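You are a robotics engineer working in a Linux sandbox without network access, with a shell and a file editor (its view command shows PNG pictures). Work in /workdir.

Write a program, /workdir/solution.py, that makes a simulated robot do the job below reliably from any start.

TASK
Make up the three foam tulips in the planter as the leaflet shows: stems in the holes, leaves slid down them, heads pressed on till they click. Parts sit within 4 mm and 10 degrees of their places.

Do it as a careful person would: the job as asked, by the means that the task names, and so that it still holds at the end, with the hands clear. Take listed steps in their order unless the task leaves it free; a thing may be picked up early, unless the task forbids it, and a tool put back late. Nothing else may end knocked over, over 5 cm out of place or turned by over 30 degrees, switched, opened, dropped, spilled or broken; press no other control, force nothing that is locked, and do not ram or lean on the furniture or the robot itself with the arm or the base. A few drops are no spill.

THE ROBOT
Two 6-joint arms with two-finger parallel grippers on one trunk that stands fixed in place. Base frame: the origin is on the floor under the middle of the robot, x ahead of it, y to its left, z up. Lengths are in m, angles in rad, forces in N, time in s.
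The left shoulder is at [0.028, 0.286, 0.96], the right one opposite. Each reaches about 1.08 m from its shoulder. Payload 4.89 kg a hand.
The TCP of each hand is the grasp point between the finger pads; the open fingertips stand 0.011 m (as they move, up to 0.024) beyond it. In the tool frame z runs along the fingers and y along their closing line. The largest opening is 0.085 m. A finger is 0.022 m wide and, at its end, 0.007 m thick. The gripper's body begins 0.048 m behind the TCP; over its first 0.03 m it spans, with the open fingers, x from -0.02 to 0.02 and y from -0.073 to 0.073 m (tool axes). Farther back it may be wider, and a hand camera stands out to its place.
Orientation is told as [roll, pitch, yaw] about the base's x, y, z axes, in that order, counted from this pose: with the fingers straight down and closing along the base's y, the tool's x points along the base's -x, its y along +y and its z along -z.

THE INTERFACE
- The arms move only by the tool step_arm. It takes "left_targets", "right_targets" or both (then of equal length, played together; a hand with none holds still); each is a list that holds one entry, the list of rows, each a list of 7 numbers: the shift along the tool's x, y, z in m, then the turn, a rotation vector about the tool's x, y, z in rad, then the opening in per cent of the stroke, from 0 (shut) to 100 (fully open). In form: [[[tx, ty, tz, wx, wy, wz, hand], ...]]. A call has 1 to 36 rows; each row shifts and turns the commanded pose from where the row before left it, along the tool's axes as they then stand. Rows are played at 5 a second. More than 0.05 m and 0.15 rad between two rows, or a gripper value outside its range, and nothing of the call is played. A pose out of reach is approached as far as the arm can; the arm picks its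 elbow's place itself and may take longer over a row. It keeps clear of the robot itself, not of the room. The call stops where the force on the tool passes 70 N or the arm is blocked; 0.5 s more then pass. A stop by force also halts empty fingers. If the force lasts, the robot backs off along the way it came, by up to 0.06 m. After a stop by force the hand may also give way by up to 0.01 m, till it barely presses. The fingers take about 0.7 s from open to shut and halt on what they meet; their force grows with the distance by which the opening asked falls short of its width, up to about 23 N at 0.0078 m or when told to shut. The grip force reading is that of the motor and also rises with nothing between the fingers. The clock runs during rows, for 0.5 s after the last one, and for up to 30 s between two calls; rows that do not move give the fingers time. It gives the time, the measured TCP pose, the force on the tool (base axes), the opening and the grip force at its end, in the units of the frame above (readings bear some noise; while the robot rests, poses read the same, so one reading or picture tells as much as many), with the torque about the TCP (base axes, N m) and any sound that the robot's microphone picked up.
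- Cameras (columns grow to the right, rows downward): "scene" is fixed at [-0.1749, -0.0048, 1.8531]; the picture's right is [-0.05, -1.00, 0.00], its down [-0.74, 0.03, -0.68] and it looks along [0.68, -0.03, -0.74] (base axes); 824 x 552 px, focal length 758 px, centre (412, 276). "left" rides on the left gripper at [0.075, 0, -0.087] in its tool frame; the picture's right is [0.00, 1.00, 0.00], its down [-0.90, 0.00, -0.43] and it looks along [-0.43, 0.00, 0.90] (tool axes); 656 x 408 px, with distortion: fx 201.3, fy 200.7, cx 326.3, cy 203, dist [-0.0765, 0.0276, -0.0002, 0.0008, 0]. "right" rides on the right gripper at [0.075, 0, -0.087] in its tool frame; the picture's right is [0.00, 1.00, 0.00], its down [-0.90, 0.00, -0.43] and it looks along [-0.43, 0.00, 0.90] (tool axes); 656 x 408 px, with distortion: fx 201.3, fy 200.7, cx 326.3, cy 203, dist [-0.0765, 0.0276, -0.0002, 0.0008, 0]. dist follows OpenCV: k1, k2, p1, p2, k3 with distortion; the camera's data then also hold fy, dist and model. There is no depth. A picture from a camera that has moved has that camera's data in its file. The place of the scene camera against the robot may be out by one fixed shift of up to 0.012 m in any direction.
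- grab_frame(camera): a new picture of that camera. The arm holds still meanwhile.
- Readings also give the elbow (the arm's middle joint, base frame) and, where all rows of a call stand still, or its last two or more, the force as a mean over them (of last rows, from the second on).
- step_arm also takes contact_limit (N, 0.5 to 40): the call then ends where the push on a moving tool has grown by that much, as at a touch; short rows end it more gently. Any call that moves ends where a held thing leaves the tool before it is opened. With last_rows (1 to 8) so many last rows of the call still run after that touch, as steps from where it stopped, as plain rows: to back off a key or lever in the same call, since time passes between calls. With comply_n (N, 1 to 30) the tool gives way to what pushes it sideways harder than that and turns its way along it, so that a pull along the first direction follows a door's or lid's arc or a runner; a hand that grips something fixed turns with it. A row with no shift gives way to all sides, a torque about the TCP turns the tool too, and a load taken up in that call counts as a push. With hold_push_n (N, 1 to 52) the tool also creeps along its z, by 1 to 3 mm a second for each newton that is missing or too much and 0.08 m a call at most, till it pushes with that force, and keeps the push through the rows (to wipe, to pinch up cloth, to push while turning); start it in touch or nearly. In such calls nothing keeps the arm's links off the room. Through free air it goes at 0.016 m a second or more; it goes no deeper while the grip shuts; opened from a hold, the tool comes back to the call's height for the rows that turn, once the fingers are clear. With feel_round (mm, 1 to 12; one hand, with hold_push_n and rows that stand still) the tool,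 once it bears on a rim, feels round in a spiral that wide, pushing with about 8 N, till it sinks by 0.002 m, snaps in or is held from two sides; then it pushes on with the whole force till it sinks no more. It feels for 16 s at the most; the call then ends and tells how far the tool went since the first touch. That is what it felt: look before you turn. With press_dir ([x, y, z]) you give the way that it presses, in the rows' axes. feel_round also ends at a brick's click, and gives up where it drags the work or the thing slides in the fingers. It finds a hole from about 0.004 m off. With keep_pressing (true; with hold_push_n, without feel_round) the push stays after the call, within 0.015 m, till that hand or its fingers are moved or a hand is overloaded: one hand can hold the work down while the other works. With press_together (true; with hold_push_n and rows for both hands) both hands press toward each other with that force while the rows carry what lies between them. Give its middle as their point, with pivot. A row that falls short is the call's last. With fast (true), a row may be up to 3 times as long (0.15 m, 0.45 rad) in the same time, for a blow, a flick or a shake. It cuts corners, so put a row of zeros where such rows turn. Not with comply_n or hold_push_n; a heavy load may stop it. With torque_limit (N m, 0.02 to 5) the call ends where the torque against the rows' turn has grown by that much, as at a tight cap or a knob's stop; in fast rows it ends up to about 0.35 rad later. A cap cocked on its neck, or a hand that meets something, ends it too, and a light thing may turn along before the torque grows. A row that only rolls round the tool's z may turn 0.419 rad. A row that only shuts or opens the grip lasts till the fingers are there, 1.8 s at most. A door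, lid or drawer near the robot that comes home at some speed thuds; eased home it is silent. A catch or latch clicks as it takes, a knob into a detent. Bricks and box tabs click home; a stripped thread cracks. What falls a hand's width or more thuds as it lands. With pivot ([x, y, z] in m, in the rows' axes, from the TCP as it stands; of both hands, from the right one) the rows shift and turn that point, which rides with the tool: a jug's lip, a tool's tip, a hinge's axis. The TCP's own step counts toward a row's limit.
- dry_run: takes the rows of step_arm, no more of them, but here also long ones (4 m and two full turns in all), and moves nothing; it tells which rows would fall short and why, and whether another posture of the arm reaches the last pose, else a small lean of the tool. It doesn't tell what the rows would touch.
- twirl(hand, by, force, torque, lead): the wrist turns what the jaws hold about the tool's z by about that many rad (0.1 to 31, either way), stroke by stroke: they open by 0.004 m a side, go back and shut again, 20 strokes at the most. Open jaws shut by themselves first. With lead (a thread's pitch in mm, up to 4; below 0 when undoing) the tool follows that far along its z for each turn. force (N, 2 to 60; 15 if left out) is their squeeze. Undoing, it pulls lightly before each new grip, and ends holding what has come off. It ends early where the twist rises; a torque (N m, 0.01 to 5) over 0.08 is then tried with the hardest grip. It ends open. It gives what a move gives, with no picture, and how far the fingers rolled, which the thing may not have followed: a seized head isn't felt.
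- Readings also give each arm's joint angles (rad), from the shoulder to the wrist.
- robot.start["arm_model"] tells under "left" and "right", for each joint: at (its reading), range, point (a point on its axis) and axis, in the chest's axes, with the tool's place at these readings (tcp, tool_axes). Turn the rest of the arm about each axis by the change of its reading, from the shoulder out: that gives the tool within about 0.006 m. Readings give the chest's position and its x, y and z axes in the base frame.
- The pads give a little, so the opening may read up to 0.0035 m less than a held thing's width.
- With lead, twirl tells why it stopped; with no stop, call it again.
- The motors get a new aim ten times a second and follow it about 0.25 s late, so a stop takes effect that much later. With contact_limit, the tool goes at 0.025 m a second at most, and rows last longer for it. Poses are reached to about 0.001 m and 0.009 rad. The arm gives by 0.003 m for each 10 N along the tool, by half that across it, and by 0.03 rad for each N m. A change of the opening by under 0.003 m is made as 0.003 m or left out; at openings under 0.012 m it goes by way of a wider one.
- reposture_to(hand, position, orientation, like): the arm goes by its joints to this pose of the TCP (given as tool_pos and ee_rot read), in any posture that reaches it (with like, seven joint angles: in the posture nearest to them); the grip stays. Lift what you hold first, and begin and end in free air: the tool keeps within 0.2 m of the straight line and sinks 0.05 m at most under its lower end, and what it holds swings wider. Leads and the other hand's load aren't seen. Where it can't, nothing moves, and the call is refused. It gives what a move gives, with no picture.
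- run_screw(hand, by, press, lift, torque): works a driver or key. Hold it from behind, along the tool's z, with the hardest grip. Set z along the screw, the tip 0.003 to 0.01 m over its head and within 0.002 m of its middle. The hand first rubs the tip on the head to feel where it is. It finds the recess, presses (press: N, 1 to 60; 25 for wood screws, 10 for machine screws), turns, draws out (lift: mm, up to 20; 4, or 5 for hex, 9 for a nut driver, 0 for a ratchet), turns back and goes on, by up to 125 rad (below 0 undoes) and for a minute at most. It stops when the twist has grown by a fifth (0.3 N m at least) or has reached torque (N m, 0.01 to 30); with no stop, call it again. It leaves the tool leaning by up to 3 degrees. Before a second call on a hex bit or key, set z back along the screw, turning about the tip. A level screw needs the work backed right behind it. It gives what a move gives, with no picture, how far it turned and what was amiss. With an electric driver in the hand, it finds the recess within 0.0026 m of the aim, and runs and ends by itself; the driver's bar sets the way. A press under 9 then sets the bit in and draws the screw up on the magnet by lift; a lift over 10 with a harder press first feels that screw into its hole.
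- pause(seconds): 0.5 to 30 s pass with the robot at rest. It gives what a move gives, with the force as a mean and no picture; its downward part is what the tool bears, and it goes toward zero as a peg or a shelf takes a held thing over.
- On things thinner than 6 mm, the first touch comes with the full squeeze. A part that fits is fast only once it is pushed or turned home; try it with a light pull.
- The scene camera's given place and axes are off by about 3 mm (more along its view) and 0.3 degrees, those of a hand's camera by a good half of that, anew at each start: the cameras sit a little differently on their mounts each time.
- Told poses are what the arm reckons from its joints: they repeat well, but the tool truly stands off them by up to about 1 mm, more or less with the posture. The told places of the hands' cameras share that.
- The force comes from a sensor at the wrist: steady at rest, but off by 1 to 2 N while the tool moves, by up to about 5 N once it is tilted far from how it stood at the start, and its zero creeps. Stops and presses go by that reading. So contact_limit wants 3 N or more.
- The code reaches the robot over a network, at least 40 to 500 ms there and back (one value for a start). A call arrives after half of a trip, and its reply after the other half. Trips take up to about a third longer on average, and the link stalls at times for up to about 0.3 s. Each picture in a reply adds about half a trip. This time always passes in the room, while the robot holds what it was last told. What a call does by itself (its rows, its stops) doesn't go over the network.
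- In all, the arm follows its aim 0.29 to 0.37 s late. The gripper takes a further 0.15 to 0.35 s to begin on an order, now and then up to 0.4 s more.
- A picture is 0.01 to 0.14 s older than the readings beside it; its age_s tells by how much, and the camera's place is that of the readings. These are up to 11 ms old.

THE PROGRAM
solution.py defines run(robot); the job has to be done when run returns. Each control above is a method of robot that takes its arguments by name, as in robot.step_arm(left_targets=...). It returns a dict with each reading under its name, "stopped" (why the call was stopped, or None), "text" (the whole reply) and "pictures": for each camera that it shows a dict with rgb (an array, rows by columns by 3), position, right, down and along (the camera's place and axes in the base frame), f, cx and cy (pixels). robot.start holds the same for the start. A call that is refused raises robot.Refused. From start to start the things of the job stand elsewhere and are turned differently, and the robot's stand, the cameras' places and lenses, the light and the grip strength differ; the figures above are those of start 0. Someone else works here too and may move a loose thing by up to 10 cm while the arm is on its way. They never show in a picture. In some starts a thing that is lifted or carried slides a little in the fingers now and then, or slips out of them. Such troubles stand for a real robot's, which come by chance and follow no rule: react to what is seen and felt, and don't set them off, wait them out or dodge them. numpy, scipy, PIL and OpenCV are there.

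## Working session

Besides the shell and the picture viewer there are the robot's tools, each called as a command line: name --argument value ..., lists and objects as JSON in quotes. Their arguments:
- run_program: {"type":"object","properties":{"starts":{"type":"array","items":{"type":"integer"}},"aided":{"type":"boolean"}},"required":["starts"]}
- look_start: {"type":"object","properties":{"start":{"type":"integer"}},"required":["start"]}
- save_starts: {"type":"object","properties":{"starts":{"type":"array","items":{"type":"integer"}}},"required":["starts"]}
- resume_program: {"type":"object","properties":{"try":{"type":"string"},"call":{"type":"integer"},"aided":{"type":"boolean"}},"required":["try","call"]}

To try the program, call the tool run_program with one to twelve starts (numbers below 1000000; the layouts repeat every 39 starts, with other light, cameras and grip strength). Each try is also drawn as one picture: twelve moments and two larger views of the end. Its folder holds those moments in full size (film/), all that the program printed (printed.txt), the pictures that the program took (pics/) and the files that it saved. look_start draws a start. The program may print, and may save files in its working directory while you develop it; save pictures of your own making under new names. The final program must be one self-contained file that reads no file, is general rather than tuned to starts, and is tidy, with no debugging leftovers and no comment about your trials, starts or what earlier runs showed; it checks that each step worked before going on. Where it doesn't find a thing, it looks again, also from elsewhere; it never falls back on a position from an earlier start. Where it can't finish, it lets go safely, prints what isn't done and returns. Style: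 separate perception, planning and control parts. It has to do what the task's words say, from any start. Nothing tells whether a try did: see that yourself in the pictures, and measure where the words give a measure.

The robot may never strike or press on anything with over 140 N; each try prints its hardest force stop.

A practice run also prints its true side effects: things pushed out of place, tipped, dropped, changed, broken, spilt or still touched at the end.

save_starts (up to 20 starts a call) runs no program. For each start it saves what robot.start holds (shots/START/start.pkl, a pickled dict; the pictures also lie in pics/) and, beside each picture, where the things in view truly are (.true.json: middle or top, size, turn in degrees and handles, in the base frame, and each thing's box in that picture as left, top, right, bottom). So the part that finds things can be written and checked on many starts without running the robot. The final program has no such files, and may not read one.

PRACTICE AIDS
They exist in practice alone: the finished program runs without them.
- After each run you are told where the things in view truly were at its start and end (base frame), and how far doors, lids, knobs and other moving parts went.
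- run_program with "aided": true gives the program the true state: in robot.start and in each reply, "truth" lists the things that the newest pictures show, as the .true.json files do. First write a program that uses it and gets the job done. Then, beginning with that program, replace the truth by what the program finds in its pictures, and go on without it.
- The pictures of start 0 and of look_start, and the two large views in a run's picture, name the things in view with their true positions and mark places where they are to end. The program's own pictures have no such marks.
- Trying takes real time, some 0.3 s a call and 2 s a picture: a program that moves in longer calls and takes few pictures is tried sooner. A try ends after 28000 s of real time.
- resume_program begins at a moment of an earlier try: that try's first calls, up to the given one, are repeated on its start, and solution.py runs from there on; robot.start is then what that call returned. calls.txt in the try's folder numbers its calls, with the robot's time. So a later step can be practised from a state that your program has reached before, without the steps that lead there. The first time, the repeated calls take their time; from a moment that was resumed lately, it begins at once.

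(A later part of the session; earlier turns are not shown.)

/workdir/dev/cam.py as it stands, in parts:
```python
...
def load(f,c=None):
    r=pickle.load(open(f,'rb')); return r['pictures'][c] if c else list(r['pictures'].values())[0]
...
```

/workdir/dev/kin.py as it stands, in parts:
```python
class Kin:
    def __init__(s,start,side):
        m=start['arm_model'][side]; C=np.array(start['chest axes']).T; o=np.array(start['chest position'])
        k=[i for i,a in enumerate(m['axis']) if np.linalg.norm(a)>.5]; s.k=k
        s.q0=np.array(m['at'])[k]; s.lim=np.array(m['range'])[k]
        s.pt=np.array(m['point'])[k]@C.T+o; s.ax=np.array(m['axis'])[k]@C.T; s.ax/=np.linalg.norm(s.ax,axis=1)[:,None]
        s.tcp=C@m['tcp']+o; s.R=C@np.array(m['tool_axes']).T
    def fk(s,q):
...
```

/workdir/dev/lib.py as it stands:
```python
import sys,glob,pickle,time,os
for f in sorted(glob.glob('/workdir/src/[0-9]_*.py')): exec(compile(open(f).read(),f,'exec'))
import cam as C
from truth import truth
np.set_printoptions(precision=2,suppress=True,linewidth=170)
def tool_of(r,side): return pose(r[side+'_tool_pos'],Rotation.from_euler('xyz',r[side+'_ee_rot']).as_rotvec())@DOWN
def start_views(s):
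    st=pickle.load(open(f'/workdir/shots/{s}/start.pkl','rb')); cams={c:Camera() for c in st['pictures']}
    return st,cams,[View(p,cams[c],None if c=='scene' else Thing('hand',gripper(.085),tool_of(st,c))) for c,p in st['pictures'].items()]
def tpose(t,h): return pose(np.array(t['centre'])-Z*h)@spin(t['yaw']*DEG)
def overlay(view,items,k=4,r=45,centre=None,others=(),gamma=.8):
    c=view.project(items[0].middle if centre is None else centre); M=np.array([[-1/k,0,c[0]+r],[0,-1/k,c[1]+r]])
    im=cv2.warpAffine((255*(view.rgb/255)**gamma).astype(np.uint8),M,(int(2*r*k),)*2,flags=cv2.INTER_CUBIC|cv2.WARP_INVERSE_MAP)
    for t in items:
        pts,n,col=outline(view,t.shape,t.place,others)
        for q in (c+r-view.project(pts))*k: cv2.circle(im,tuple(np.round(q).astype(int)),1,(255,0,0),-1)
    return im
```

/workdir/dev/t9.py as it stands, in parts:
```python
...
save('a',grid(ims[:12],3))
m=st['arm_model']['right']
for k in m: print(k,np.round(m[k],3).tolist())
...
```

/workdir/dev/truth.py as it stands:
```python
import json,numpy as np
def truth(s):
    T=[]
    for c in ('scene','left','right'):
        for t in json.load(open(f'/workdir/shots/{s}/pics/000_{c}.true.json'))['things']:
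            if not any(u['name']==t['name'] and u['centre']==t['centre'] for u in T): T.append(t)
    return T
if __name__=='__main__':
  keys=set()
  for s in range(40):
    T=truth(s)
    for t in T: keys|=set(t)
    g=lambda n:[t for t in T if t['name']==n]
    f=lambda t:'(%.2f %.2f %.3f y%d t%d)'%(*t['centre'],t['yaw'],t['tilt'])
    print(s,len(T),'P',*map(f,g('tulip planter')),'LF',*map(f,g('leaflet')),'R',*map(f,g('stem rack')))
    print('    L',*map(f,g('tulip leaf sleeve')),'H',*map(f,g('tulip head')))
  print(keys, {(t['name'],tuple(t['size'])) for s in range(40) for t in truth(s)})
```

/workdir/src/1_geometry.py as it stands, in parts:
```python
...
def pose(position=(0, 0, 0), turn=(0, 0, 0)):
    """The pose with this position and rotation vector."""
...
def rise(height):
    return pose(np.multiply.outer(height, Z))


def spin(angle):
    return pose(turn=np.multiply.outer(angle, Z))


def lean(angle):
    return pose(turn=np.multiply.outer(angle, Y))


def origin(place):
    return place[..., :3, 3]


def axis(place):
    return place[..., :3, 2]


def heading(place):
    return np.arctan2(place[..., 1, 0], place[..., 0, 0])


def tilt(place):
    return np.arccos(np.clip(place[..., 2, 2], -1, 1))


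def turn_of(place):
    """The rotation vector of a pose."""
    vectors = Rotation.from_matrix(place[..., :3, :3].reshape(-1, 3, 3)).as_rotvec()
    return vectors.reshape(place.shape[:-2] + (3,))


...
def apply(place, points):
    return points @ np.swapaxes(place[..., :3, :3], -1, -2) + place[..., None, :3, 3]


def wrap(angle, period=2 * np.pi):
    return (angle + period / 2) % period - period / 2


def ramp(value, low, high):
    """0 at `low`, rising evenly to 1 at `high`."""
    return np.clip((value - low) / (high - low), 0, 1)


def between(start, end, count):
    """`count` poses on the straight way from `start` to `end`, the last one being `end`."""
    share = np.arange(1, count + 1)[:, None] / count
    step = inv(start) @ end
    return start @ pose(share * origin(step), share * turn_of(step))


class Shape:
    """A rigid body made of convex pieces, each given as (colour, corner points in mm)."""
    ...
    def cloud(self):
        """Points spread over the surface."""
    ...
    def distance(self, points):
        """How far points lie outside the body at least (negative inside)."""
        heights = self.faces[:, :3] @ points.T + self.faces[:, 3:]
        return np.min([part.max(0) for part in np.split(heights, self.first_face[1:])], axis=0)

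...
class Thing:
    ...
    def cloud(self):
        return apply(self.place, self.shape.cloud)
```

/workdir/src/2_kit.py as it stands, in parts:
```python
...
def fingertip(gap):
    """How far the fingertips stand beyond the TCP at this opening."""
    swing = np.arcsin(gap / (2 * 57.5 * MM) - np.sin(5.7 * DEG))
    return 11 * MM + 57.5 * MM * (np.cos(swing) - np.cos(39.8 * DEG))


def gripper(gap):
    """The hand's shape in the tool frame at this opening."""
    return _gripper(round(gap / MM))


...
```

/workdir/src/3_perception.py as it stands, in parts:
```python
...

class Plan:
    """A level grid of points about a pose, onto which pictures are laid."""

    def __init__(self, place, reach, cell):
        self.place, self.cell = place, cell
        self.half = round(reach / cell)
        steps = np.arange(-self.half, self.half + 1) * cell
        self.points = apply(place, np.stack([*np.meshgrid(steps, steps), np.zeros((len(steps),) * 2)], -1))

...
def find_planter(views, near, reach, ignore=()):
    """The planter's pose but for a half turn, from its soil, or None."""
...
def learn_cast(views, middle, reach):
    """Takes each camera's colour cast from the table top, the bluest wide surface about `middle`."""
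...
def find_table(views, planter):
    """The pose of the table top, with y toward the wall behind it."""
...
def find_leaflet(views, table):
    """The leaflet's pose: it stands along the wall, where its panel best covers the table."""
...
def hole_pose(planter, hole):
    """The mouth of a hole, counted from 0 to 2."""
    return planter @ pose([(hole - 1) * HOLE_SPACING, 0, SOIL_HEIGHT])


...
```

```bash
cd /workdir/src; cat > 4_planning.py <<'E'
# =============================================================================
# Planning
# =============================================================================

ROOMY = 20 * MM          # clearances are not measured beyond this
HOVER = 25 * MM          # how far over its socket a part is lined up
EYE = np.array([75, 0, -87]) * MM
TRUNK = Shape([('robot', box((-170, 180), (-560, 560), (0, 810))), ('robot', box((-140, -40), (-40, 40), (0, 1900)))])


@dataclass(frozen=True)
class Grip:
    """How a kind of part is held."""
    heights: tuple   # of the grasp point over the part's foot
    width: float     # of the part there
    opening: float   # of the fingers as they come and go
    squeeze: float   # the opening asked for to carry it


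GRIPS = {'stem': Grip((116 * MM, 100 * MM), 6 * MM, 24 * MM, 0),
         'leaf': Grip((25 * MM, 31 * MM, 14 * MM), 17 * MM, 31 * MM, 0),
         **dict.fromkeys(HEADS, Grip((35 * MM,), 34 * MM, 47 * MM, 29 * MM))}


class Bench:
    """Where everything is believed to be."""

    def __init__(self, table, leaflet, planter):
        self.table = Thing('table', TABLE, table)
        self.leaflet = Thing('leaflet', LEAFLET, leaflet)
        self.planter = Thing('planter', PLANTER, planter)
        self.holders, self.loose = [], []
        self.fitted = {}
        self.surveyed = False

    def things(self, but=()):
        every = [self.leaflet, self.planter, *self.holders, *self.loose, *self.fitted.values()]
        return [thing for thing in every if thing not in but]

    def move_planter(self, place):
        for part in self.fitted.values():
            part.place = place @ inv(self.planter.place) @ part.place
        self.planter.place = place

    def on_table(self, points):
        return (np.abs(apply(inv(self.table.place), points)[:, :2]) < np.array(TABLE_SIZE) / 2).all(1)

    def seat(self, name, hole):
        """Where a part belongs."""
        mouth = hole_pose(self.planter.place, hole)
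        if name == 'leaf':
            return mouth @ spin(LEAF_TURN)
        return mouth @ rise(-HOLE_DEPTHS[hole] + (0 if name == 'stem' else STEM_LENGTH - HEAD_SOCKET))

    def socket(self, name, hole):
        """The pose at which a part's foot enters, and how far in it is to be brought."""
        if name == 'stem':
            return hole_pose(self.planter.place, hole), HOLE_DEPTHS[hole]
        stem = self.fitted['stem', hole].place @ rise(STEM_LENGTH)
        return stem @ spin(heading(self.seat(name, hole)) - heading(stem)), 28 * MM if name == 'leaf' else HEAD_SOCKET


class ArmModel:
    """One arm's joints and links."""

    def __init__(self, start, side):
        model = start['arm_model'][side]
        chest, tool = pose(start['chest position']), pose(model['tcp'])
        chest[:3, :3], tool[:3, :3] = np.transpose(start['chest axes']), np.transpose(model['tool_axes'])
        self.used = norm(model['axis']) > 0.5
        self.rest, self.limits = np.array(model['at'])[self.used], np.array(model['range'])[self.used]
        self.points = apply(chest, np.array(model['point'])[self.used])
        self.axes = (np.array(model['axis']) @ chest[:3, :3].T)[self.used]
        self.axes /= norm(self.axes)[:, None]
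        self.tool = chest @ tool
        base, shoulder, elbow, wrist, knuckle, flange = self.points
        centre = flange + self.axes[5] * ((knuckle - flange) @ self.axes[5])
        links = [(0, base - 0.12 * Z, base, 2, 0.08), (1, shoulder, elbow + shoulder - base, 6, 0.075),
                 (2, elbow, wrist, 6, 0.062), (3, wrist, knuckle, 3, 0.062), (4, knuckle, centre, 2, 0.066)]
        self.ball_links = np.concatenate([[link] * count for link, _, _, count, _ in links])
        self.ball_points = np.concatenate([np.linspace(a, b, count) for _, a, b, count, _ in links])
        self.ball_radii = np.concatenate([[radius] * count for _, _, _, count, radius in links])
        self.parked = np.array([-np.sign(base[1]) * 100 * DEG, -0.25, 0.9, 0.65, np.pi / 2, 0])

    def motions(self, joints):
        moves = pose(self.points, self.axes * (joints - self.rest)[..., None]) @ pose(-self.points)
        for j in range(1, 6):
            moves[:, j] = moves[:, j - 1] @ moves[:, j]
        return moves

    def tools(self, joints):
        return self.motions(joints)[:, 5] @ self.tool

    def balls(self, joints):
        """The middles of the balls that stand for the links."""
        moves = self.motions(joints)[:, self.ball_links]
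        return np.einsum('nbij,bj->nbi', moves[..., :3, :3], self.ball_points) + origin(moves)

    def solve(self, tools, joints=None):
        """Joint angles for tool poses, elbow up, and the strain of each posture (inf if out of reach)."""
        fresh = joints is None
        if fresh:
            out = origin(tools) - 0.24 * axis(tools) - self.points[0]
            joints = np.tile([0, 0.3, 1.5, 1.8, np.pi / 2, 0], (len(tools), 1))
            joints[:, 0] = np.arctan2(out[:, 1], out[:, 0])
            twist = inv(self.tools(joints)) @ tools
            joints[:, 5] = np.arctan2(twist[:, 1, 0] - twist[:, 0, 1], twist[:, 0, 0] + twist[:, 1, 1])
        for _ in range(18 if fresh else 10):
            moves = self.motions(joints)
            now = moves[:, 5] @ self.tool
            axes = np.einsum('njab,jb->nja', moves[..., :3, :3], self.axes)
            points = np.einsum('njab,jb->nja', moves[..., :3, :3], self.points) + origin(moves)
            error = np.hstack([origin(tools) - origin(now), 0.3 * turn_of(tools @ inv(now))])
            slopes = np.concatenate([np.cross(axes, origin(now)[:, None] - points), 0.3 * axes], 2)
            step = np.linalg.solve(slopes @ slopes.transpose(0, 2, 1) + 3e-4 * np.eye(6), slopes @ error[..., None])[..., 0]
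            joints = joints + step / np.maximum(1, 2 * np.abs(step).max(1, keepdims=True))
            joints[:, 2] = joints[:, 2].clip(0.2)
        if fresh:
            joints[:, 5] = wrap(joints[:, 5])
        slack = np.minimum(joints - self.limits[:, 0], self.limits[:, 1] - joints).min(1)
        strain = 3 * (ramp(joints[:, 2], 0.8, 0.25) + ramp(np.sin(joints[:, 4]), 0.6, 0.25) + ramp(slack, 0.35, 0.05))
        reached = (norm(error) < 1 * MM) & (slack > 0.04) & (np.sin(joints[:, 4]) > 0.2)
        return joints, np.where(reached, strain, np.inf)


@dataclass
class Plan:
    cost: float
    part: Thing
    hole: int
    grasp: np.ndarray   # the tool's pose as it takes the part
    turn: float         # how the part is turned about its socket's axis


class Planner:
    """Finds poses and routes for one arm that keep clear of the bench, the wall and the rest of the robot."""

    def __init__(self, arm, other, bench):
        self.arm, self.other, self.bench, self.model = arm, other, bench, arm.model

    def clearance(self, tools, joints, gap, close=(), load=None):
        """The room that is left about the hand and arm at each pose.

        The hand is meant to come near to the things in `close`; `load` is a part in the tool frame.
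        """
        bench, hand, radii = self.bench, gripper(gap), self.model.ball_radii
        corners, balls = apply(tools, np.vstack(hand.corners)), self.model.balls(joints)
        floor = TABLE_TOP - 8 * MM if bench.surveyed else TABLE_TOP + 0.16
        room = [corners[..., 2].min(1) - floor, (balls[:, 8:, 2] - radii[8:]).min(1) - TABLE_TOP - 20 * MM]
        for direction, bound in ((1, TABLE_SIZE[1] / 2 - 35 * MM), (0, TABLE_SIZE[0] / 2 + 0.1)):
            along = inv(bench.table.place)[direction]
            room += [bound - along[3] - (corners @ along[:3]).max(1), bound - along[3] - (balls @ along[:3] + radii).max(1)]
        room.append(TRUNK.distance(corners.reshape(-1, 3)).reshape(len(tools), -1).min(1) - 10 * MM)
        room.append((TRUNK.distance(balls[:, 8:].reshape(-1, 3)).reshape(len(tools), -1) - radii[8:]).min(1))

        others = np.vstack([self.other.model.balls(self.other.joints[None])[0], apply(self.other.tool, np.outer([-0.03, -0.12], Z))])
        other_radii = np.append(radii, [0.085, 0.105]) + 20 * MM
        room.append((norm(balls[:, :, None] - others) - radii[:, None] - other_radii).min((1, 2)))

        things = bench.things()
        clouds = [thing.cloud for thing in things]
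        points = np.vstack(clouds)
        margins = np.repeat([-6 * MM if thing in close else 8 * MM if thing is bench.leaflet else 0 for thing in things],
                            [len(cloud) for cloud in clouds])
        tree = cKDTree(points)
        room.append((tree.query(balls, distance_upper_bound=0.15)[0] - radii).min(1) - 10 * MM)
        if load is not None:
            carried = apply(tools @ load.place, load.shape.cloud[::3])
            room += [tree.query(carried, distance_upper_bound=ROOMY)[0].min(1), carried[..., 2].min(1) - floor]
        room = np.minimum(np.min(room, axis=0), ROOMY)

        bounds = np.vstack(hand.corners)
        low, high = bounds.min(0) - ROOMY, bounds.max(0) + ROOMY
        for i in np.flatnonzero(room > 0):
            local = apply(inv(tools[i]), np.vstack([points, others, balls[i, :12]]))
            size = np.concatenate([margins, other_radii, radii[:12]])
            near = ((local > low - size[:, None]) & (local < high + size[:, None])).all(1)
            if near.any():
                room[i] = min(room[i], (hand.distance(local[near]) - size[near]).min())
        return room

    def rate(self, tools, stages, close=()):
        """The cost of working at each tool pose. A stage is (shift in the base frame, way back along the tool, gap)."""
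        joints, cost = self.model.solve(tools)
        cost += 0.15 * np.abs(joints - self.arm.joints)[:, 5]
        room = np.full(len(tools), ROOMY)
        for shift, back, gap in stages:
            live = np.flatnonzero(np.isfinite(cost) & (room > 0))
            if len(live):
                moved = pose(shift) @ tools[live] @ rise(-back)
                there, strain = self.model.solve(moved, joints[live])
                cost[live] += np.where(np.isfinite(strain), 0, np.inf)
                room[live] = np.minimum(room[live], self.clearance(moved, there, gap, close))
        return np.where(room > 0, cost + 12 * ramp(room, 11 * MM, 0) ** 2, np.inf)

    def grasps(self, part):
        """Tool poses that take hold of a part, best first, as (cost, pose, kind of grasp)."""
        grip, lying = GRIPS[part.name], tilt(part.place) > 25 * DEG
        upright = part.place
        if part.name == 'leaf':
            turns = np.array([0, 180, 90, 270, 75, 105, 255, 285][:8 if lying else 2]) * DEG
        else:
            turns = np.arange(0, 360, 15) * DEG
            upright = upright @ spin(np.arctan2(-upright[2, 1], -upright[2, 0]) if lying else 0)
        slants = np.array([40, 50, 60, 70, 80] if lying else [0, 15, 30, 45, 55]) * DEG
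        turn, slant, height = np.array(list(itertools.product(turns, slants, grip.heights))).T
        inset = np.where(slant > 35 * DEG, 9 * MM, 17 * MM)
        tools = upright @ rise(height) @ spin(turn) @ lean(-slant) @ DOWN @ rise(inset - fingertip(grip.width))
        pads = np.vstack(gripper(grip.opening).corners[:2]) + (fingertip(grip.width) - fingertip(grip.opening)) * Z
        tools = rise((TABLE_TOP + 1 * MM - apply(tools, pads)[..., 2].min(1)).clip(0)) @ tools

        spine = apply(inv(tools) @ upright @ rise(height), np.outer(np.arange(-20, 20) * MM, Z))
        bite = ((np.abs(spine[..., 0]) < 11 * MM) & (spine[..., 2] < fingertip(grip.width))).sum(1) * MM
        downward = tilt(tools @ DOWN)
        keep = (bite > 7 * MM) & (downward < 58 * DEG) & (np.abs(tools[:, 2, 1]) < 0.35)
        if part.name == 'leaf':
            keep &= (height < 20 * MM) == (slant > 35 * DEG)
        if not keep.any():
            return []
        stages = [(0 * Z, back * MM, grip.opening) for back in (0, 15, 35, 70)] + [(0.06 * Z, 0, grip.width)]
        cost = self.rate(tools[keep], stages, [part])
        cost += (slant / (20 * DEG) + 2 * ramp(bite, 16 * MM, 6 * MM) + 5 * np.abs(tools[:, 2, 1])
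                 + 0.3 * (height != grip.heights[0]))[keep]
        kinds = list(zip(slant[keep], height[keep], turn[keep] % np.pi * (part.name == 'leaf')))
        return [(cost[i], tools[keep][i], kinds[i]) for i in np.argsort(cost) if np.isfinite(cost[i])]

    def placing(self, part, held, hole):
        """The best turn about its socket for a part that is held like this, as (cost, turn)."""
        socket, depth = self.bench.socket(part.name, hole)
        turns = np.arange(0, 360, 180 if part.name == 'leaf' else 15) * DEG
        opening = release_opening(part.name, held)
        stages = [(0 * Z, 0, opening), (0 * Z, 20 * MM, opening), (0 * Z, 50 * MM, opening),
                  (depth * Z, 0, GRIPS[part.name].width), ((depth + HOVER) * Z, 0, GRIPS[part.name].width)]
        tools = socket @ rise(-depth) @ spin(turns) @ inv(held)
        close = [self.bench.fitted.get(('stem', hole))]
        loose, self.bench.loose = self.bench.loose, [other for other in self.bench.loose if other is not part]
        cost = self.rate(tools, stages, close)
        self.bench.loose = loose
        return cost.min(), turns[cost.argmin()]

    def plan(self, part, holes):
        """The best way to bring a part to one of the holes, or None."""
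        best, placings = None, {}
        for cost, grasp, kind in self.grasps(part):
            if best and cost > best.cost - 0.5:
                break
            if kind not in placings:
                placings[kind] = None
                for hole in holes:
                    more, turn = self.placing(part, inv(grasp) @ part.place, hole)
                    if np.isfinite(more) and (best is None or cost + more < best.cost - 0.5):
                        best = Plan(cost + more, part, hole, grasp, turn)
        return best

    def viewpoints(self, target, distance, toward, facing=None):
        """Tool poses whose camera looks at `target` about in the direction `toward`, best first."""
        turn, slant, far = np.array(list(itertools.product(np.arange(0, 360, 15) * DEG, np.arange(-15, 50, 10) * DEG,
                                                           (1, 1.25)))).T
        sight = np.array([-0.25, 0, 0.968])
        tools = pose(target) @ spin(turn) @ lean(-slant) @ DOWN @ pose(-EYE - np.outer(distance * far, sight))
        cost = np.arccos((tools[:, :3, :3] @ sight @ toward / norm(toward)).clip(-1, 1)) / (8 * DEG) + 6 * (far - 1)
        if facing is not None:
            cost += np.abs(wrap(turn - facing)) / (25 * DEG)
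        cost += self.rate(tools, [(0 * Z, 0, self.arm.gap), (0 * Z, -20 * MM, self.arm.gap)])
        return [tools[i] for i in np.argsort(cost)[:5] if np.isfinite(cost[i])]

    def route(self, goal, load=None, joints=None):
        """Legs of tool poses that lead to `goal`: up, across and down. None if there is no way."""
        start, first = self.arm.tool, self.arm.joints
        last = self.model.solve(goal[None])[0][0] if joints is None else joints
        ends = np.array([start, goal])
        need = min(12 * MM, self.clearance(ends, np.array([first, last]), self.arm.gap, load=load).min() - 2 * MM)
        for level, straight in itertools.product(TABLE_TOP + np.array([0, 15, 19, 23, 27, 31, 35, 40, 48]) / 100, (True, False)):
            raised = rise((level - ends[:, 2, 3]).clip(0)) @ ends
            (begin, end), strain = self.model.solve(raised, np.array([first, last]))
            if not np.isfinite(strain[raised[:, 2, 3] > ends[:, 2, 3]]).all():
                continue
            count = int(max(norm(origin(raised[1]) - origin(raised[0])) / 0.02, np.abs(end - begin).max() / 0.07)) + 2
            seeds = np.linspace(begin, end, count)
            across = self.model.tools(seeds)
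            if straight:
                across = at(np.linspace(*origin(raised), count), across)
            across[[0, -1]] = raised
            up, down = between(start, raised[0], 8), between(raised[1], goal, 8)
            path = np.concatenate([up, across, down])
            seeds = np.concatenate([np.linspace(first, begin, 8), seeds, np.linspace(end, last, 8)])
            found, strain = self.model.solve(path, seeds)
            smooth = np.isfinite(strain[9:-9]).all() and np.abs(np.diff(found, axis=0)).max() < 0.3
            if smooth and self.clearance(path, found, self.arm.gap, load=load).min() > need:
                return [up, across, down]
        return None


def release_opening(name, held):
    """A leaf that is held across its blades falls only through fingers that open wider than they are."""
    across = name == 'leaf' and abs(held[1, 0]) > 0.5
    return 70 * MM if across else GRIPS[name].opening


E
sed -i 's/\bPlan(/Grid(/g; s/class Plan:/class Grid:/; s/\bplan\b/grid/g' 3_perception.py
cd ../dev; cat > t18.py <<'E'
from lib import *
class FakeArm:
    def __init__(s,st,side):
        s.model=ArmModel(st,side); s.tool=tool_of(st,side); s.joints=np.array(st[side+'_joint angles'])[s.model.used]; s.gap=.085; s.side=side
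    def goto(s,T,q=None):
        s.tool=T; s.joints=s.model.solve(T[None])[0][0] if q is None else q
def true_bench(s):
    st,cams,V=start_views(s); T=truth(s)
    p,sc=find_planter(V,[.6,0],1.); learn_cast(V,origin(p),.2); tb,ts=find_table(V,p); lf=find_leaflet(V,tb)
    B=Bench(tb,lf,tpose([t for t in T if t['name']=='tulip planter'][0],.029)); heads=list(HEADS)
    for t in T:
        n=t['name']
        if 'board' in n: B.holders.append(Thing('board',BOARD,tpose(t,t['size'][2]/2)@spin(np.pi/2)))
        if 'rack' in n: B.holders.append(Thing('rack',RACK,tpose(t,.016)@spin(np.pi/2)))
        if n=='tulip stem': B.loose.append(Thing('stem',PARTS['stem'],tpose(t,.07)))
        if n in('tulip leaf sleeve','tulip head'):
            k='leaf' if 'leaf' in n else heads.pop(); h=.0375 if k=='leaf' else .03
            P=pose(t['centre'])@spin(t['yaw']*DEG)@pose(turn=X*t['tilt']*DEG)@rise(-h)
            if t['tilt']>20: P=rise(max(0,.72-apply(P,PARTS[k].cloud)[:,2].min()))@P
            B.loose.append(Thing(k,PARTS[k],P))
    return st,B
if __name__=='__main__':
  for s in map(int,sys.argv[1:]):
    st,B=true_bench(s); t0=time.time(); A={k:FakeArm(st,k) for k in('left','right')}
    rack=[h for h in B.holders if h.name=='rack'][0]
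    w=min(A,key=lambda k:max(norm(A[k].model.points[0]-origin(t.place)) for t in (B.planter,rack))); o='left' if w=='right' else 'right'
    P=Planner(A[o],A[w],B); q=A[o].model.parked; g=A[o].model.tools(q[None])[0]; r=P.route(g,joints=q); A[o].goto(g,q)
    out=[w,'park' if r else 'NOPARK']; B.surveyed=True; P=Planner(A[w],A[o],B)
    for name,hole in STEPS:
        holes=[hole] if name in HEADS else [h for h in (0,2,1) if (name,h) not in B.fitted]
        parts=[p for p in B.loose if p.name==name]; ly=[p for p in parts if tilt(p.place)>.4]
        plans=[p for p in (P.plan(part,holes) for part in ly or parts) if p]
        if not plans:
            out.append(name[0].upper()+':NONE'+('(ly)' if ly else '' if parts else '(absent)')+('/%d'%len(P.grasps((ly or parts)[0])) if parts else ''))
            if parts: part=(ly or parts)[0]; B.loose.remove(part)
            B.fitted[name,holes[0]]=Thing(name,PARTS[name],B.seat(name,holes[0])); continue
        pl=min(plans,key=lambda p:p.cost); part=pl.part; held=inv(pl.grasp)@part.place; A[w].gap=GRIPS[name].opening
        r1=P.route(pl.grasp@rise(-.09)); A[w].goto(rise(.06)@pl.grasp); B.loose.remove(part); A[w].gap=GRIPS[name].width
        so,d=B.socket(name,pl.hole); g=so@rise(HOVER)@spin(pl.turn)@inv(held); r2=P.route(g,Thing(name,part.shape,held)); A[w].goto(rise(.03)@g)
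        out.append('%s%d:%.1f/%d%s%s%s'%(name[0],pl.hole,pl.cost,round(tilt(held@DOWN)/DEG),'(ly)' if ly else '','' if r1 else '!R1','' if r2 else '!R2'))
        part.place=B.seat(name,pl.hole); B.fitted[name,pl.hole]=part
    print(s,' '.join(out),'%.0fs'%(time.time()-t0),flush=True)
E
python t18.py 0 1 2 3 4 5 6 7 8 9 10 11 12 13 14 15 16 17 18 19 > /tmp/a.txt & python t18.py $(seq 20 38) > /tmp/b.txt; wait; cat /tmp/a.txt /tmp/b.txt
```

```text
0 right park s0:0.0/0 s2:0.8/15 s1:1.5/15 l1:0.2/0 l0:7.4/45 l2:2.1/0 p0:0.0/0 w2:1.0/15 y1:11.0/60(ly) 9s
1 right park s0:0.0/0 s2:0.0/0 s1:0.8/15 l1:0.2/0 l2:1.2/15 l0:2.0/15 p0:0.0/0 w2:0.1/0 y1:0.1/0 8s
2 right park s0:0.0/0 s2:0.0/0 s1:0.3/0 l1:0.2/0 l2:1.2/15 l0:3.4/15 p0:0.0/0 w2:0.2/0 y1:0.1/0 7s
3 right park s0:0.0/0 s2:0.0/0 s1:0.8/15 l1:0.2/0 l0:1.4/15 l2:1.9/0 p0:0.1/0 w2:3.7/60(ly) y1:0.8/0 8s
4 right park s0:0.0/0 s2:0.8/15 s1:0.9/15 l1:0.0/0 l0:1.2/15 l2:2.0/0 p0:0.0/0 w2:0.1/0 y1:0.1/0 7s
20 right park s0:0.0/0 s2:0.0/0 s1:0.0/0 l1:0.3/0 l2:11.8/15 L:NONE/0 p0:0.1/0 w2:0.0/0 y1:0.3/0 10sTraceback (most recent call last):
  File "/workdir/dev/t18.py", line 25, in <module>
    rack=[h for h in B.holders if h.name=='rack'][0]
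         ~~~~~~~~~~~~~~~~~~~~~~~~~~~~~~~~~~~~~~~~^^^
IndexError: list index out of range
Traceback (most recent call last):
  File "/workdir/dev/t18.py", line 25, in <module>
    rack=[h for h in B.holders if h.name=='rack'][0]
         ~~~~~~~~~~~~~~~~~~~~~~~~~~~~~~~~~~~~~~~~^^^
IndexError: list index out of range
```

```bash
cd /workdir; ls; ls src dev runs; wc -l src/*; cat src/1_geometry.py src/2_kit.py
```

```text
dev
pics
runs
shots
solution.py
src
start0
view
dev:
base.py
cal7.npy
cam.py
col.py
kin.py
lib.py
sheet.py
t1.py
t10.py
t11.py
t12.py
t13.py
t14.py
t15.py
t16.py
t17.py
t18.py
t2.py
t3.py
t4.py
t5.py
t6.py
t7.py
t8.py
t9.py
truth.py

runs:
002_start1
004_start0
005_start0
006_start0
007_start5
008_start7
009_start40
009_start41
009_start42
009_start43
009_start45
009_start46
009_start47
009_start53
009_start58
009_start60
009_start62
009_start63

src:
1_geometry.py
2_kit.py
3_perception.py
4_planning.py
  173 src/1_geometry.py
   82 src/2_kit.py
  524 src/3_perception.py
  299 src/4_planning.py
 1078 total
"""Make up three foam tulips in their planter, as the leaflet shows.

The parts of this file, in order: geometry, the kit and the hand, perception,
planning, control, and the job that ties them together. Poses are 4x4 matrices
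in the base frame and may be stacked; lengths are in m and angles in rad.
"""
import functools
import itertools
from dataclasses import dataclass

import cv2
import numpy as np
from scipy.optimize import least_squares
from scipy.spatial import ConvexHull, cKDTree
from scipy.spatial.transform import Rotation

# =============================================================================
# Geometry
# =============================================================================

MM = 0.001
DEG = np.pi / 180
X, Y, Z = np.eye(3)
inv = np.linalg.inv
norm = functools.partial(np.linalg.norm, axis=-1)


def pose(position=(0, 0, 0), turn=(0, 0, 0)):
    """The pose with this position and rotation vector."""
    position, turn = np.broadcast_arrays(np.asarray(position, float), np.asarray(turn, float))
    stack = position.shape[:-1]
    out = np.zeros(stack + (4, 4))
    out[..., :3, :3] = Rotation.from_rotvec(turn.reshape(-1, 3).copy()).as_matrix().reshape(stack + (3, 3))
    out[..., :3, 3] = position
    out[..., 3, 3] = 1
    return out


def rise(height):
    return pose(np.multiply.outer(height, Z))


def spin(angle):
    return pose(turn=np.multiply.outer(angle, Z))


def lean(angle):
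    return pose(turn=np.multiply.outer(angle, Y))


def origin(place):
    return place[..., :3, 3]


def axis(place):
    return place[..., :3, 2]


def heading(place):
    return np.arctan2(place[..., 1, 0], place[..., 0, 0])


def tilt(place):
    return np.arccos(np.clip(place[..., 2, 2], -1, 1))


def turn_of(place):
    """The rotation vector of a pose."""
    vectors = Rotation.from_matrix(place[..., :3, :3].reshape(-1, 3, 3)).as_rotvec()
    return vectors.reshape(place.shape[:-2] + (3,))


def at(position, place):
    """A pose turned like `place` that stands at `position`."""
    return pose(position - origin(place)) @ place


def apply(place, points):
    return points @ np.swapaxes(place[..., :3, :3], -1, -2) + place[..., None, :3, 3]


def wrap(angle, period=2 * np.pi):
    return (angle + period / 2) % period - period / 2


def ramp(value, low, high):
    """0 at `low`, rising evenly to 1 at `high`."""
    return np.clip((value - low) / (high - low), 0, 1)


def between(start, end, count):
    """`count` poses on the straight way from `start` to `end`, the last one being `end`."""
    share = np.arange(1, count + 1)[:, None] / count
    step = inv(start) @ end
    return start @ pose(share * origin(step), share * turn_of(step))


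class Shape:
    """A rigid body made of convex pieces, each given as (colour, corner points in mm)."""

    def __init__(self, pieces, spacing=5 * MM):
        self.colours = np.array([colour for colour, _ in pieces])
        self.corners = [np.asarray(corners, float) * MM for _, corners in pieces]
        self.hulls = [ConvexHull(corners) for corners in self.corners]
        faces = [np.unique(hull.equations.round(5), axis=0) for hull in self.hulls]
        self.faces = np.vstack(faces)
        self.first_face = np.cumsum([0] + [len(f) for f in faces[:-1]])
        self.spacing = spacing
        every = np.vstack(self.corners)
        self.middle = (every.min(0) + every.max(0)) / 2
        self.radius = norm(every - self.middle).max()

    def cloud(self):
        """Points spread over the surface."""
        points = []
        for hull in self.hulls:
            for triangle in hull.points[hull.simplices]:
                steps = int(1.5 * norm(triangle - np.roll(triangle, 1, 0)).max() / self.spacing) + 1
                i, j = np.triu_indices(steps + 1)
                points.append(np.column_stack([i, j - i, steps - j]) / steps @ triangle)
        points = np.vstack(points)
        points = points[np.argsort(-norm(points - self.middle))]
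        return points[np.unique(np.round(points / self.spacing), axis=0, return_index=True)[1]]

    def distance(self, points):
        """How far points lie outside the body at least (negative inside)."""
        heights = self.faces[:, :3] @ points.T + self.faces[:, 3:]
        return np.min([part.max(0) for part in np.split(heights, self.first_face[1:])], axis=0)

    def hits(self, start, rays):
        """At what multiple of each ray it enters each piece (inf where it misses)."""
        slope = rays @ self.faces[:, :3].T
        crossing = -(self.faces[:, :3] @ start + self.faces[:, 3]) / np.where(slope == 0, 1e-12, slope)
        enter = np.maximum.reduceat(np.where(slope < 0, crossing, 0), self.first_face, axis=1)
        leave = np.minimum.reduceat(np.where(slope < 0, np.inf, crossing), self.first_face, axis=1)
        return np.where(enter < leave, enter, np.inf)


def box(xs, ys, zs):
    return np.array(list(itertools.product(xs, ys, zs)), float)


def lathe(profile, centre=(0, 0), sides=16):
    """The corners of a round body with the profile [(radius, height), ...]."""
    angles = np.arange(sides) * 2 * np.pi / sides
    return np.array([(centre[0] + r * np.cos(a), centre[1] + r * np.sin(a), z) for r, z in profile for a in angles])


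def rounded_box(length, width, corner, zs):
    return np.vstack([lathe([(corner, z) for z in zs], (sx * (length / 2 - corner), sy * (width / 2 - corner)))
                      for sx in (-1, 1) for sy in (-1, 1)])


def prism(outline_yz, half_width):
    return np.array([(x, y, z) for x in (-half_width, half_width) for y, z in outline_yz], float)


@dataclass(eq=False)
class Thing:
    name: str
    shape: Shape
    place: np.ndarray

    @property
    def middle(self):
        return apply(self.place, self.shape.middle[None])[0]

    @property
    def cloud(self):
        return apply(self.place, self.shape.cloud)


# =============================================================================
# The kit and the hand. A thing's frame stands at the middle of its foot, z up.
# =============================================================================

TABLE_TOP = 0.72
TABLE_SIZE = (0.94, 0.44)
SOIL_HEIGHT = 56 * MM
HOLE_SPACING = 50 * MM
HOLE_DEPTHS = (48 * MM, 28 * MM, 48 * MM)
STEM_LENGTH = 140 * MM
HEAD_SOCKET = 14 * MM

BLADE = np.array([  # rows of one edge, the midrib and the other edge, from the root to the tip
    [(7.4, 0.5, 12.6), (8.0, 0, 12.6), (7.2, -0.5, 12.6)],
    [(6.5, 5.4, 22.2), (8.8, 0, 21.8), (5.7, -5.0, 22.3)],
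    [(6.9, 8.0, 32.0), (10.6, 0, 31.1), (6.6, -7.8, 32.1)],
    [(8.4, 9.4, 42.0), (13.3, 0, 40.3), (9.1, -9.6, 41.7)],
    [(11.3, 9.7, 52.1), (17.0, 0, 49.6), (13.3, -10.4, 51.2)],
    [(14.8, 9.1, 60.0), (20.5, 0, 57.0), (17.6, -10.2, 58.5)],
    [(19.5, 7.5, 67.5), (24.7, 0, 64.4), (22.6, -8.9, 65.6)],
    [(24.2, 5.2, 72.6), (28.2, 0, 69.9), (26.8, -6.5, 70.8)],
    [(30.5, 0.4, 74.7), (31.1, 0, 74.3), (30.7, -0.5, 74.6)]])
BLOOM = [(6.5, 13), (10.1, 15.5), (14.7, 20.5), (17.1, 27), (17.3, 35), (16.5, 44), (14, 53), (11, 58.5)]

PARTS = {
    'stem': Shape([('green', lathe([(2.4, 0), (3, 1), (3, 126)])),
                   ('pale', lathe([(3, 126), (3, 135.5), (2.3, 138.5), (0.9, 140)]))], 4 * MM),
    'leaf': Shape([('green', lathe([(6.9, 0), (6.9, 25.5)]))]
                  + [('green', BLADE[i:i + 2].reshape(-1, 3) * (side, side, 1))
                     for side in (1, -1) for i in range(len(BLADE) - 1)], 4 * MM),
    **{colour: Shape([('green', lathe([(6.2, 0), (6.2, 14)])), (colour, lathe(BLOOM))])
       for colour in ('pink', 'yellow', 'white')}}
HEADS = ('pink', 'yellow', 'white')

TABLE = Shape([('table', box((-470, 470), (-220, 220), (-20, 0)))])
PLANTER = Shape([('cream', rounded_box(164, 74, 6, (0, 58)))], 7 * MM)
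SOIL = Shape([('soil', rounded_box(155, 65, 4, (56.5, 57)))])
RACK = Shape([('wood', box((-84, 84), (-28, 28), (0, 32)))], 7 * MM)
BOARD = Shape([('wood', box((-84, 84), (-35, 35), (0, 10)))]
              + [('wood', box((x - 3, x + 3), (-3, 3), (10, 26))) for x in (-56, 0, 56)], 7 * MM)
LEAFLET = Shape([('cream', prism([(0, 0), (153, 265), (193, 0)], 210))], 12 * MM)

# What the leaflet shows. The planter's x runs from left to right as seen from its printed side,
# its holes are counted that way, and turns are counted from it.
STEPS = ([('stem', hole) for hole in range(3)] + [('leaf', hole) for hole in range(3)]
         + [('pink', 0), ('white', 2), ('yellow', 1)])
LEAF_TURN = 64 * DEG

STROKE = 85 * MM
PAD_LENGTH = 37.5 * MM
DOWN = lean(np.pi)


def fingertip(gap):
    """How far the fingertips stand beyond the TCP at this opening."""
    swing = np.arcsin(gap / (2 * 57.5 * MM) - np.sin(5.7 * DEG))
    return 11 * MM + 57.5 * MM * (np.cos(swing) - np.cos(39.8 * DEG))


def gripper(gap):
    """The hand's shape in the tool frame at this opening."""
    return _gripper(round(gap / MM))


@functools.cache
def _gripper(gap):
    inner, tip = gap / 2, fingertip(gap * MM) / MM
    finger = [prism([(inner, tip), (inner + 7, tip), (inner + 9, tip - 38), (inner, tip - 38)], 11),
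              prism([(inner + 7, tip - 17), (inner + 13, tip - 22), (inner + 32, tip - 48), (inner + 30, tip - 56),
                     (inner + 4, tip - 50), (inner + 4, tip - 38)], 13.5),
              prism([(inner + 4, tip - 41), (inner + 12, tip - 37), (inner + 20, tip - 44), (21, -81), (7, -75)], 19.5),
              prism([(inner + 32, tip - 47), (inner + 19, tip - 52), (30, -88), (62 + inner * 0.27, -63 - inner * 0.4),
                     (58, -58 - inner * 0.8)], 13.5)]
    body = [prism([(-13, -70), (13, -70), (38, -80), (38, -100), (-38, -100), (-38, -80)], 30),
            prism([(-14, -50), (14, -50), (20, -75), (-20, -75)], 18),
            lathe([(44, -100), (44, -250)], sides=8),
            box((-64, -30), (-24, 24), (-145, -88))]
    camera = [box((40, 80), (-8, 8), (-128, -102)), box((62, 102), (-15, 15), (-120, -82))]
    return Shape([('hand', piece * (1, side, 1)) for piece in finger for side in (1, -1)]
                 + [('hand', piece) for piece in body + camera], 12 * MM)
```

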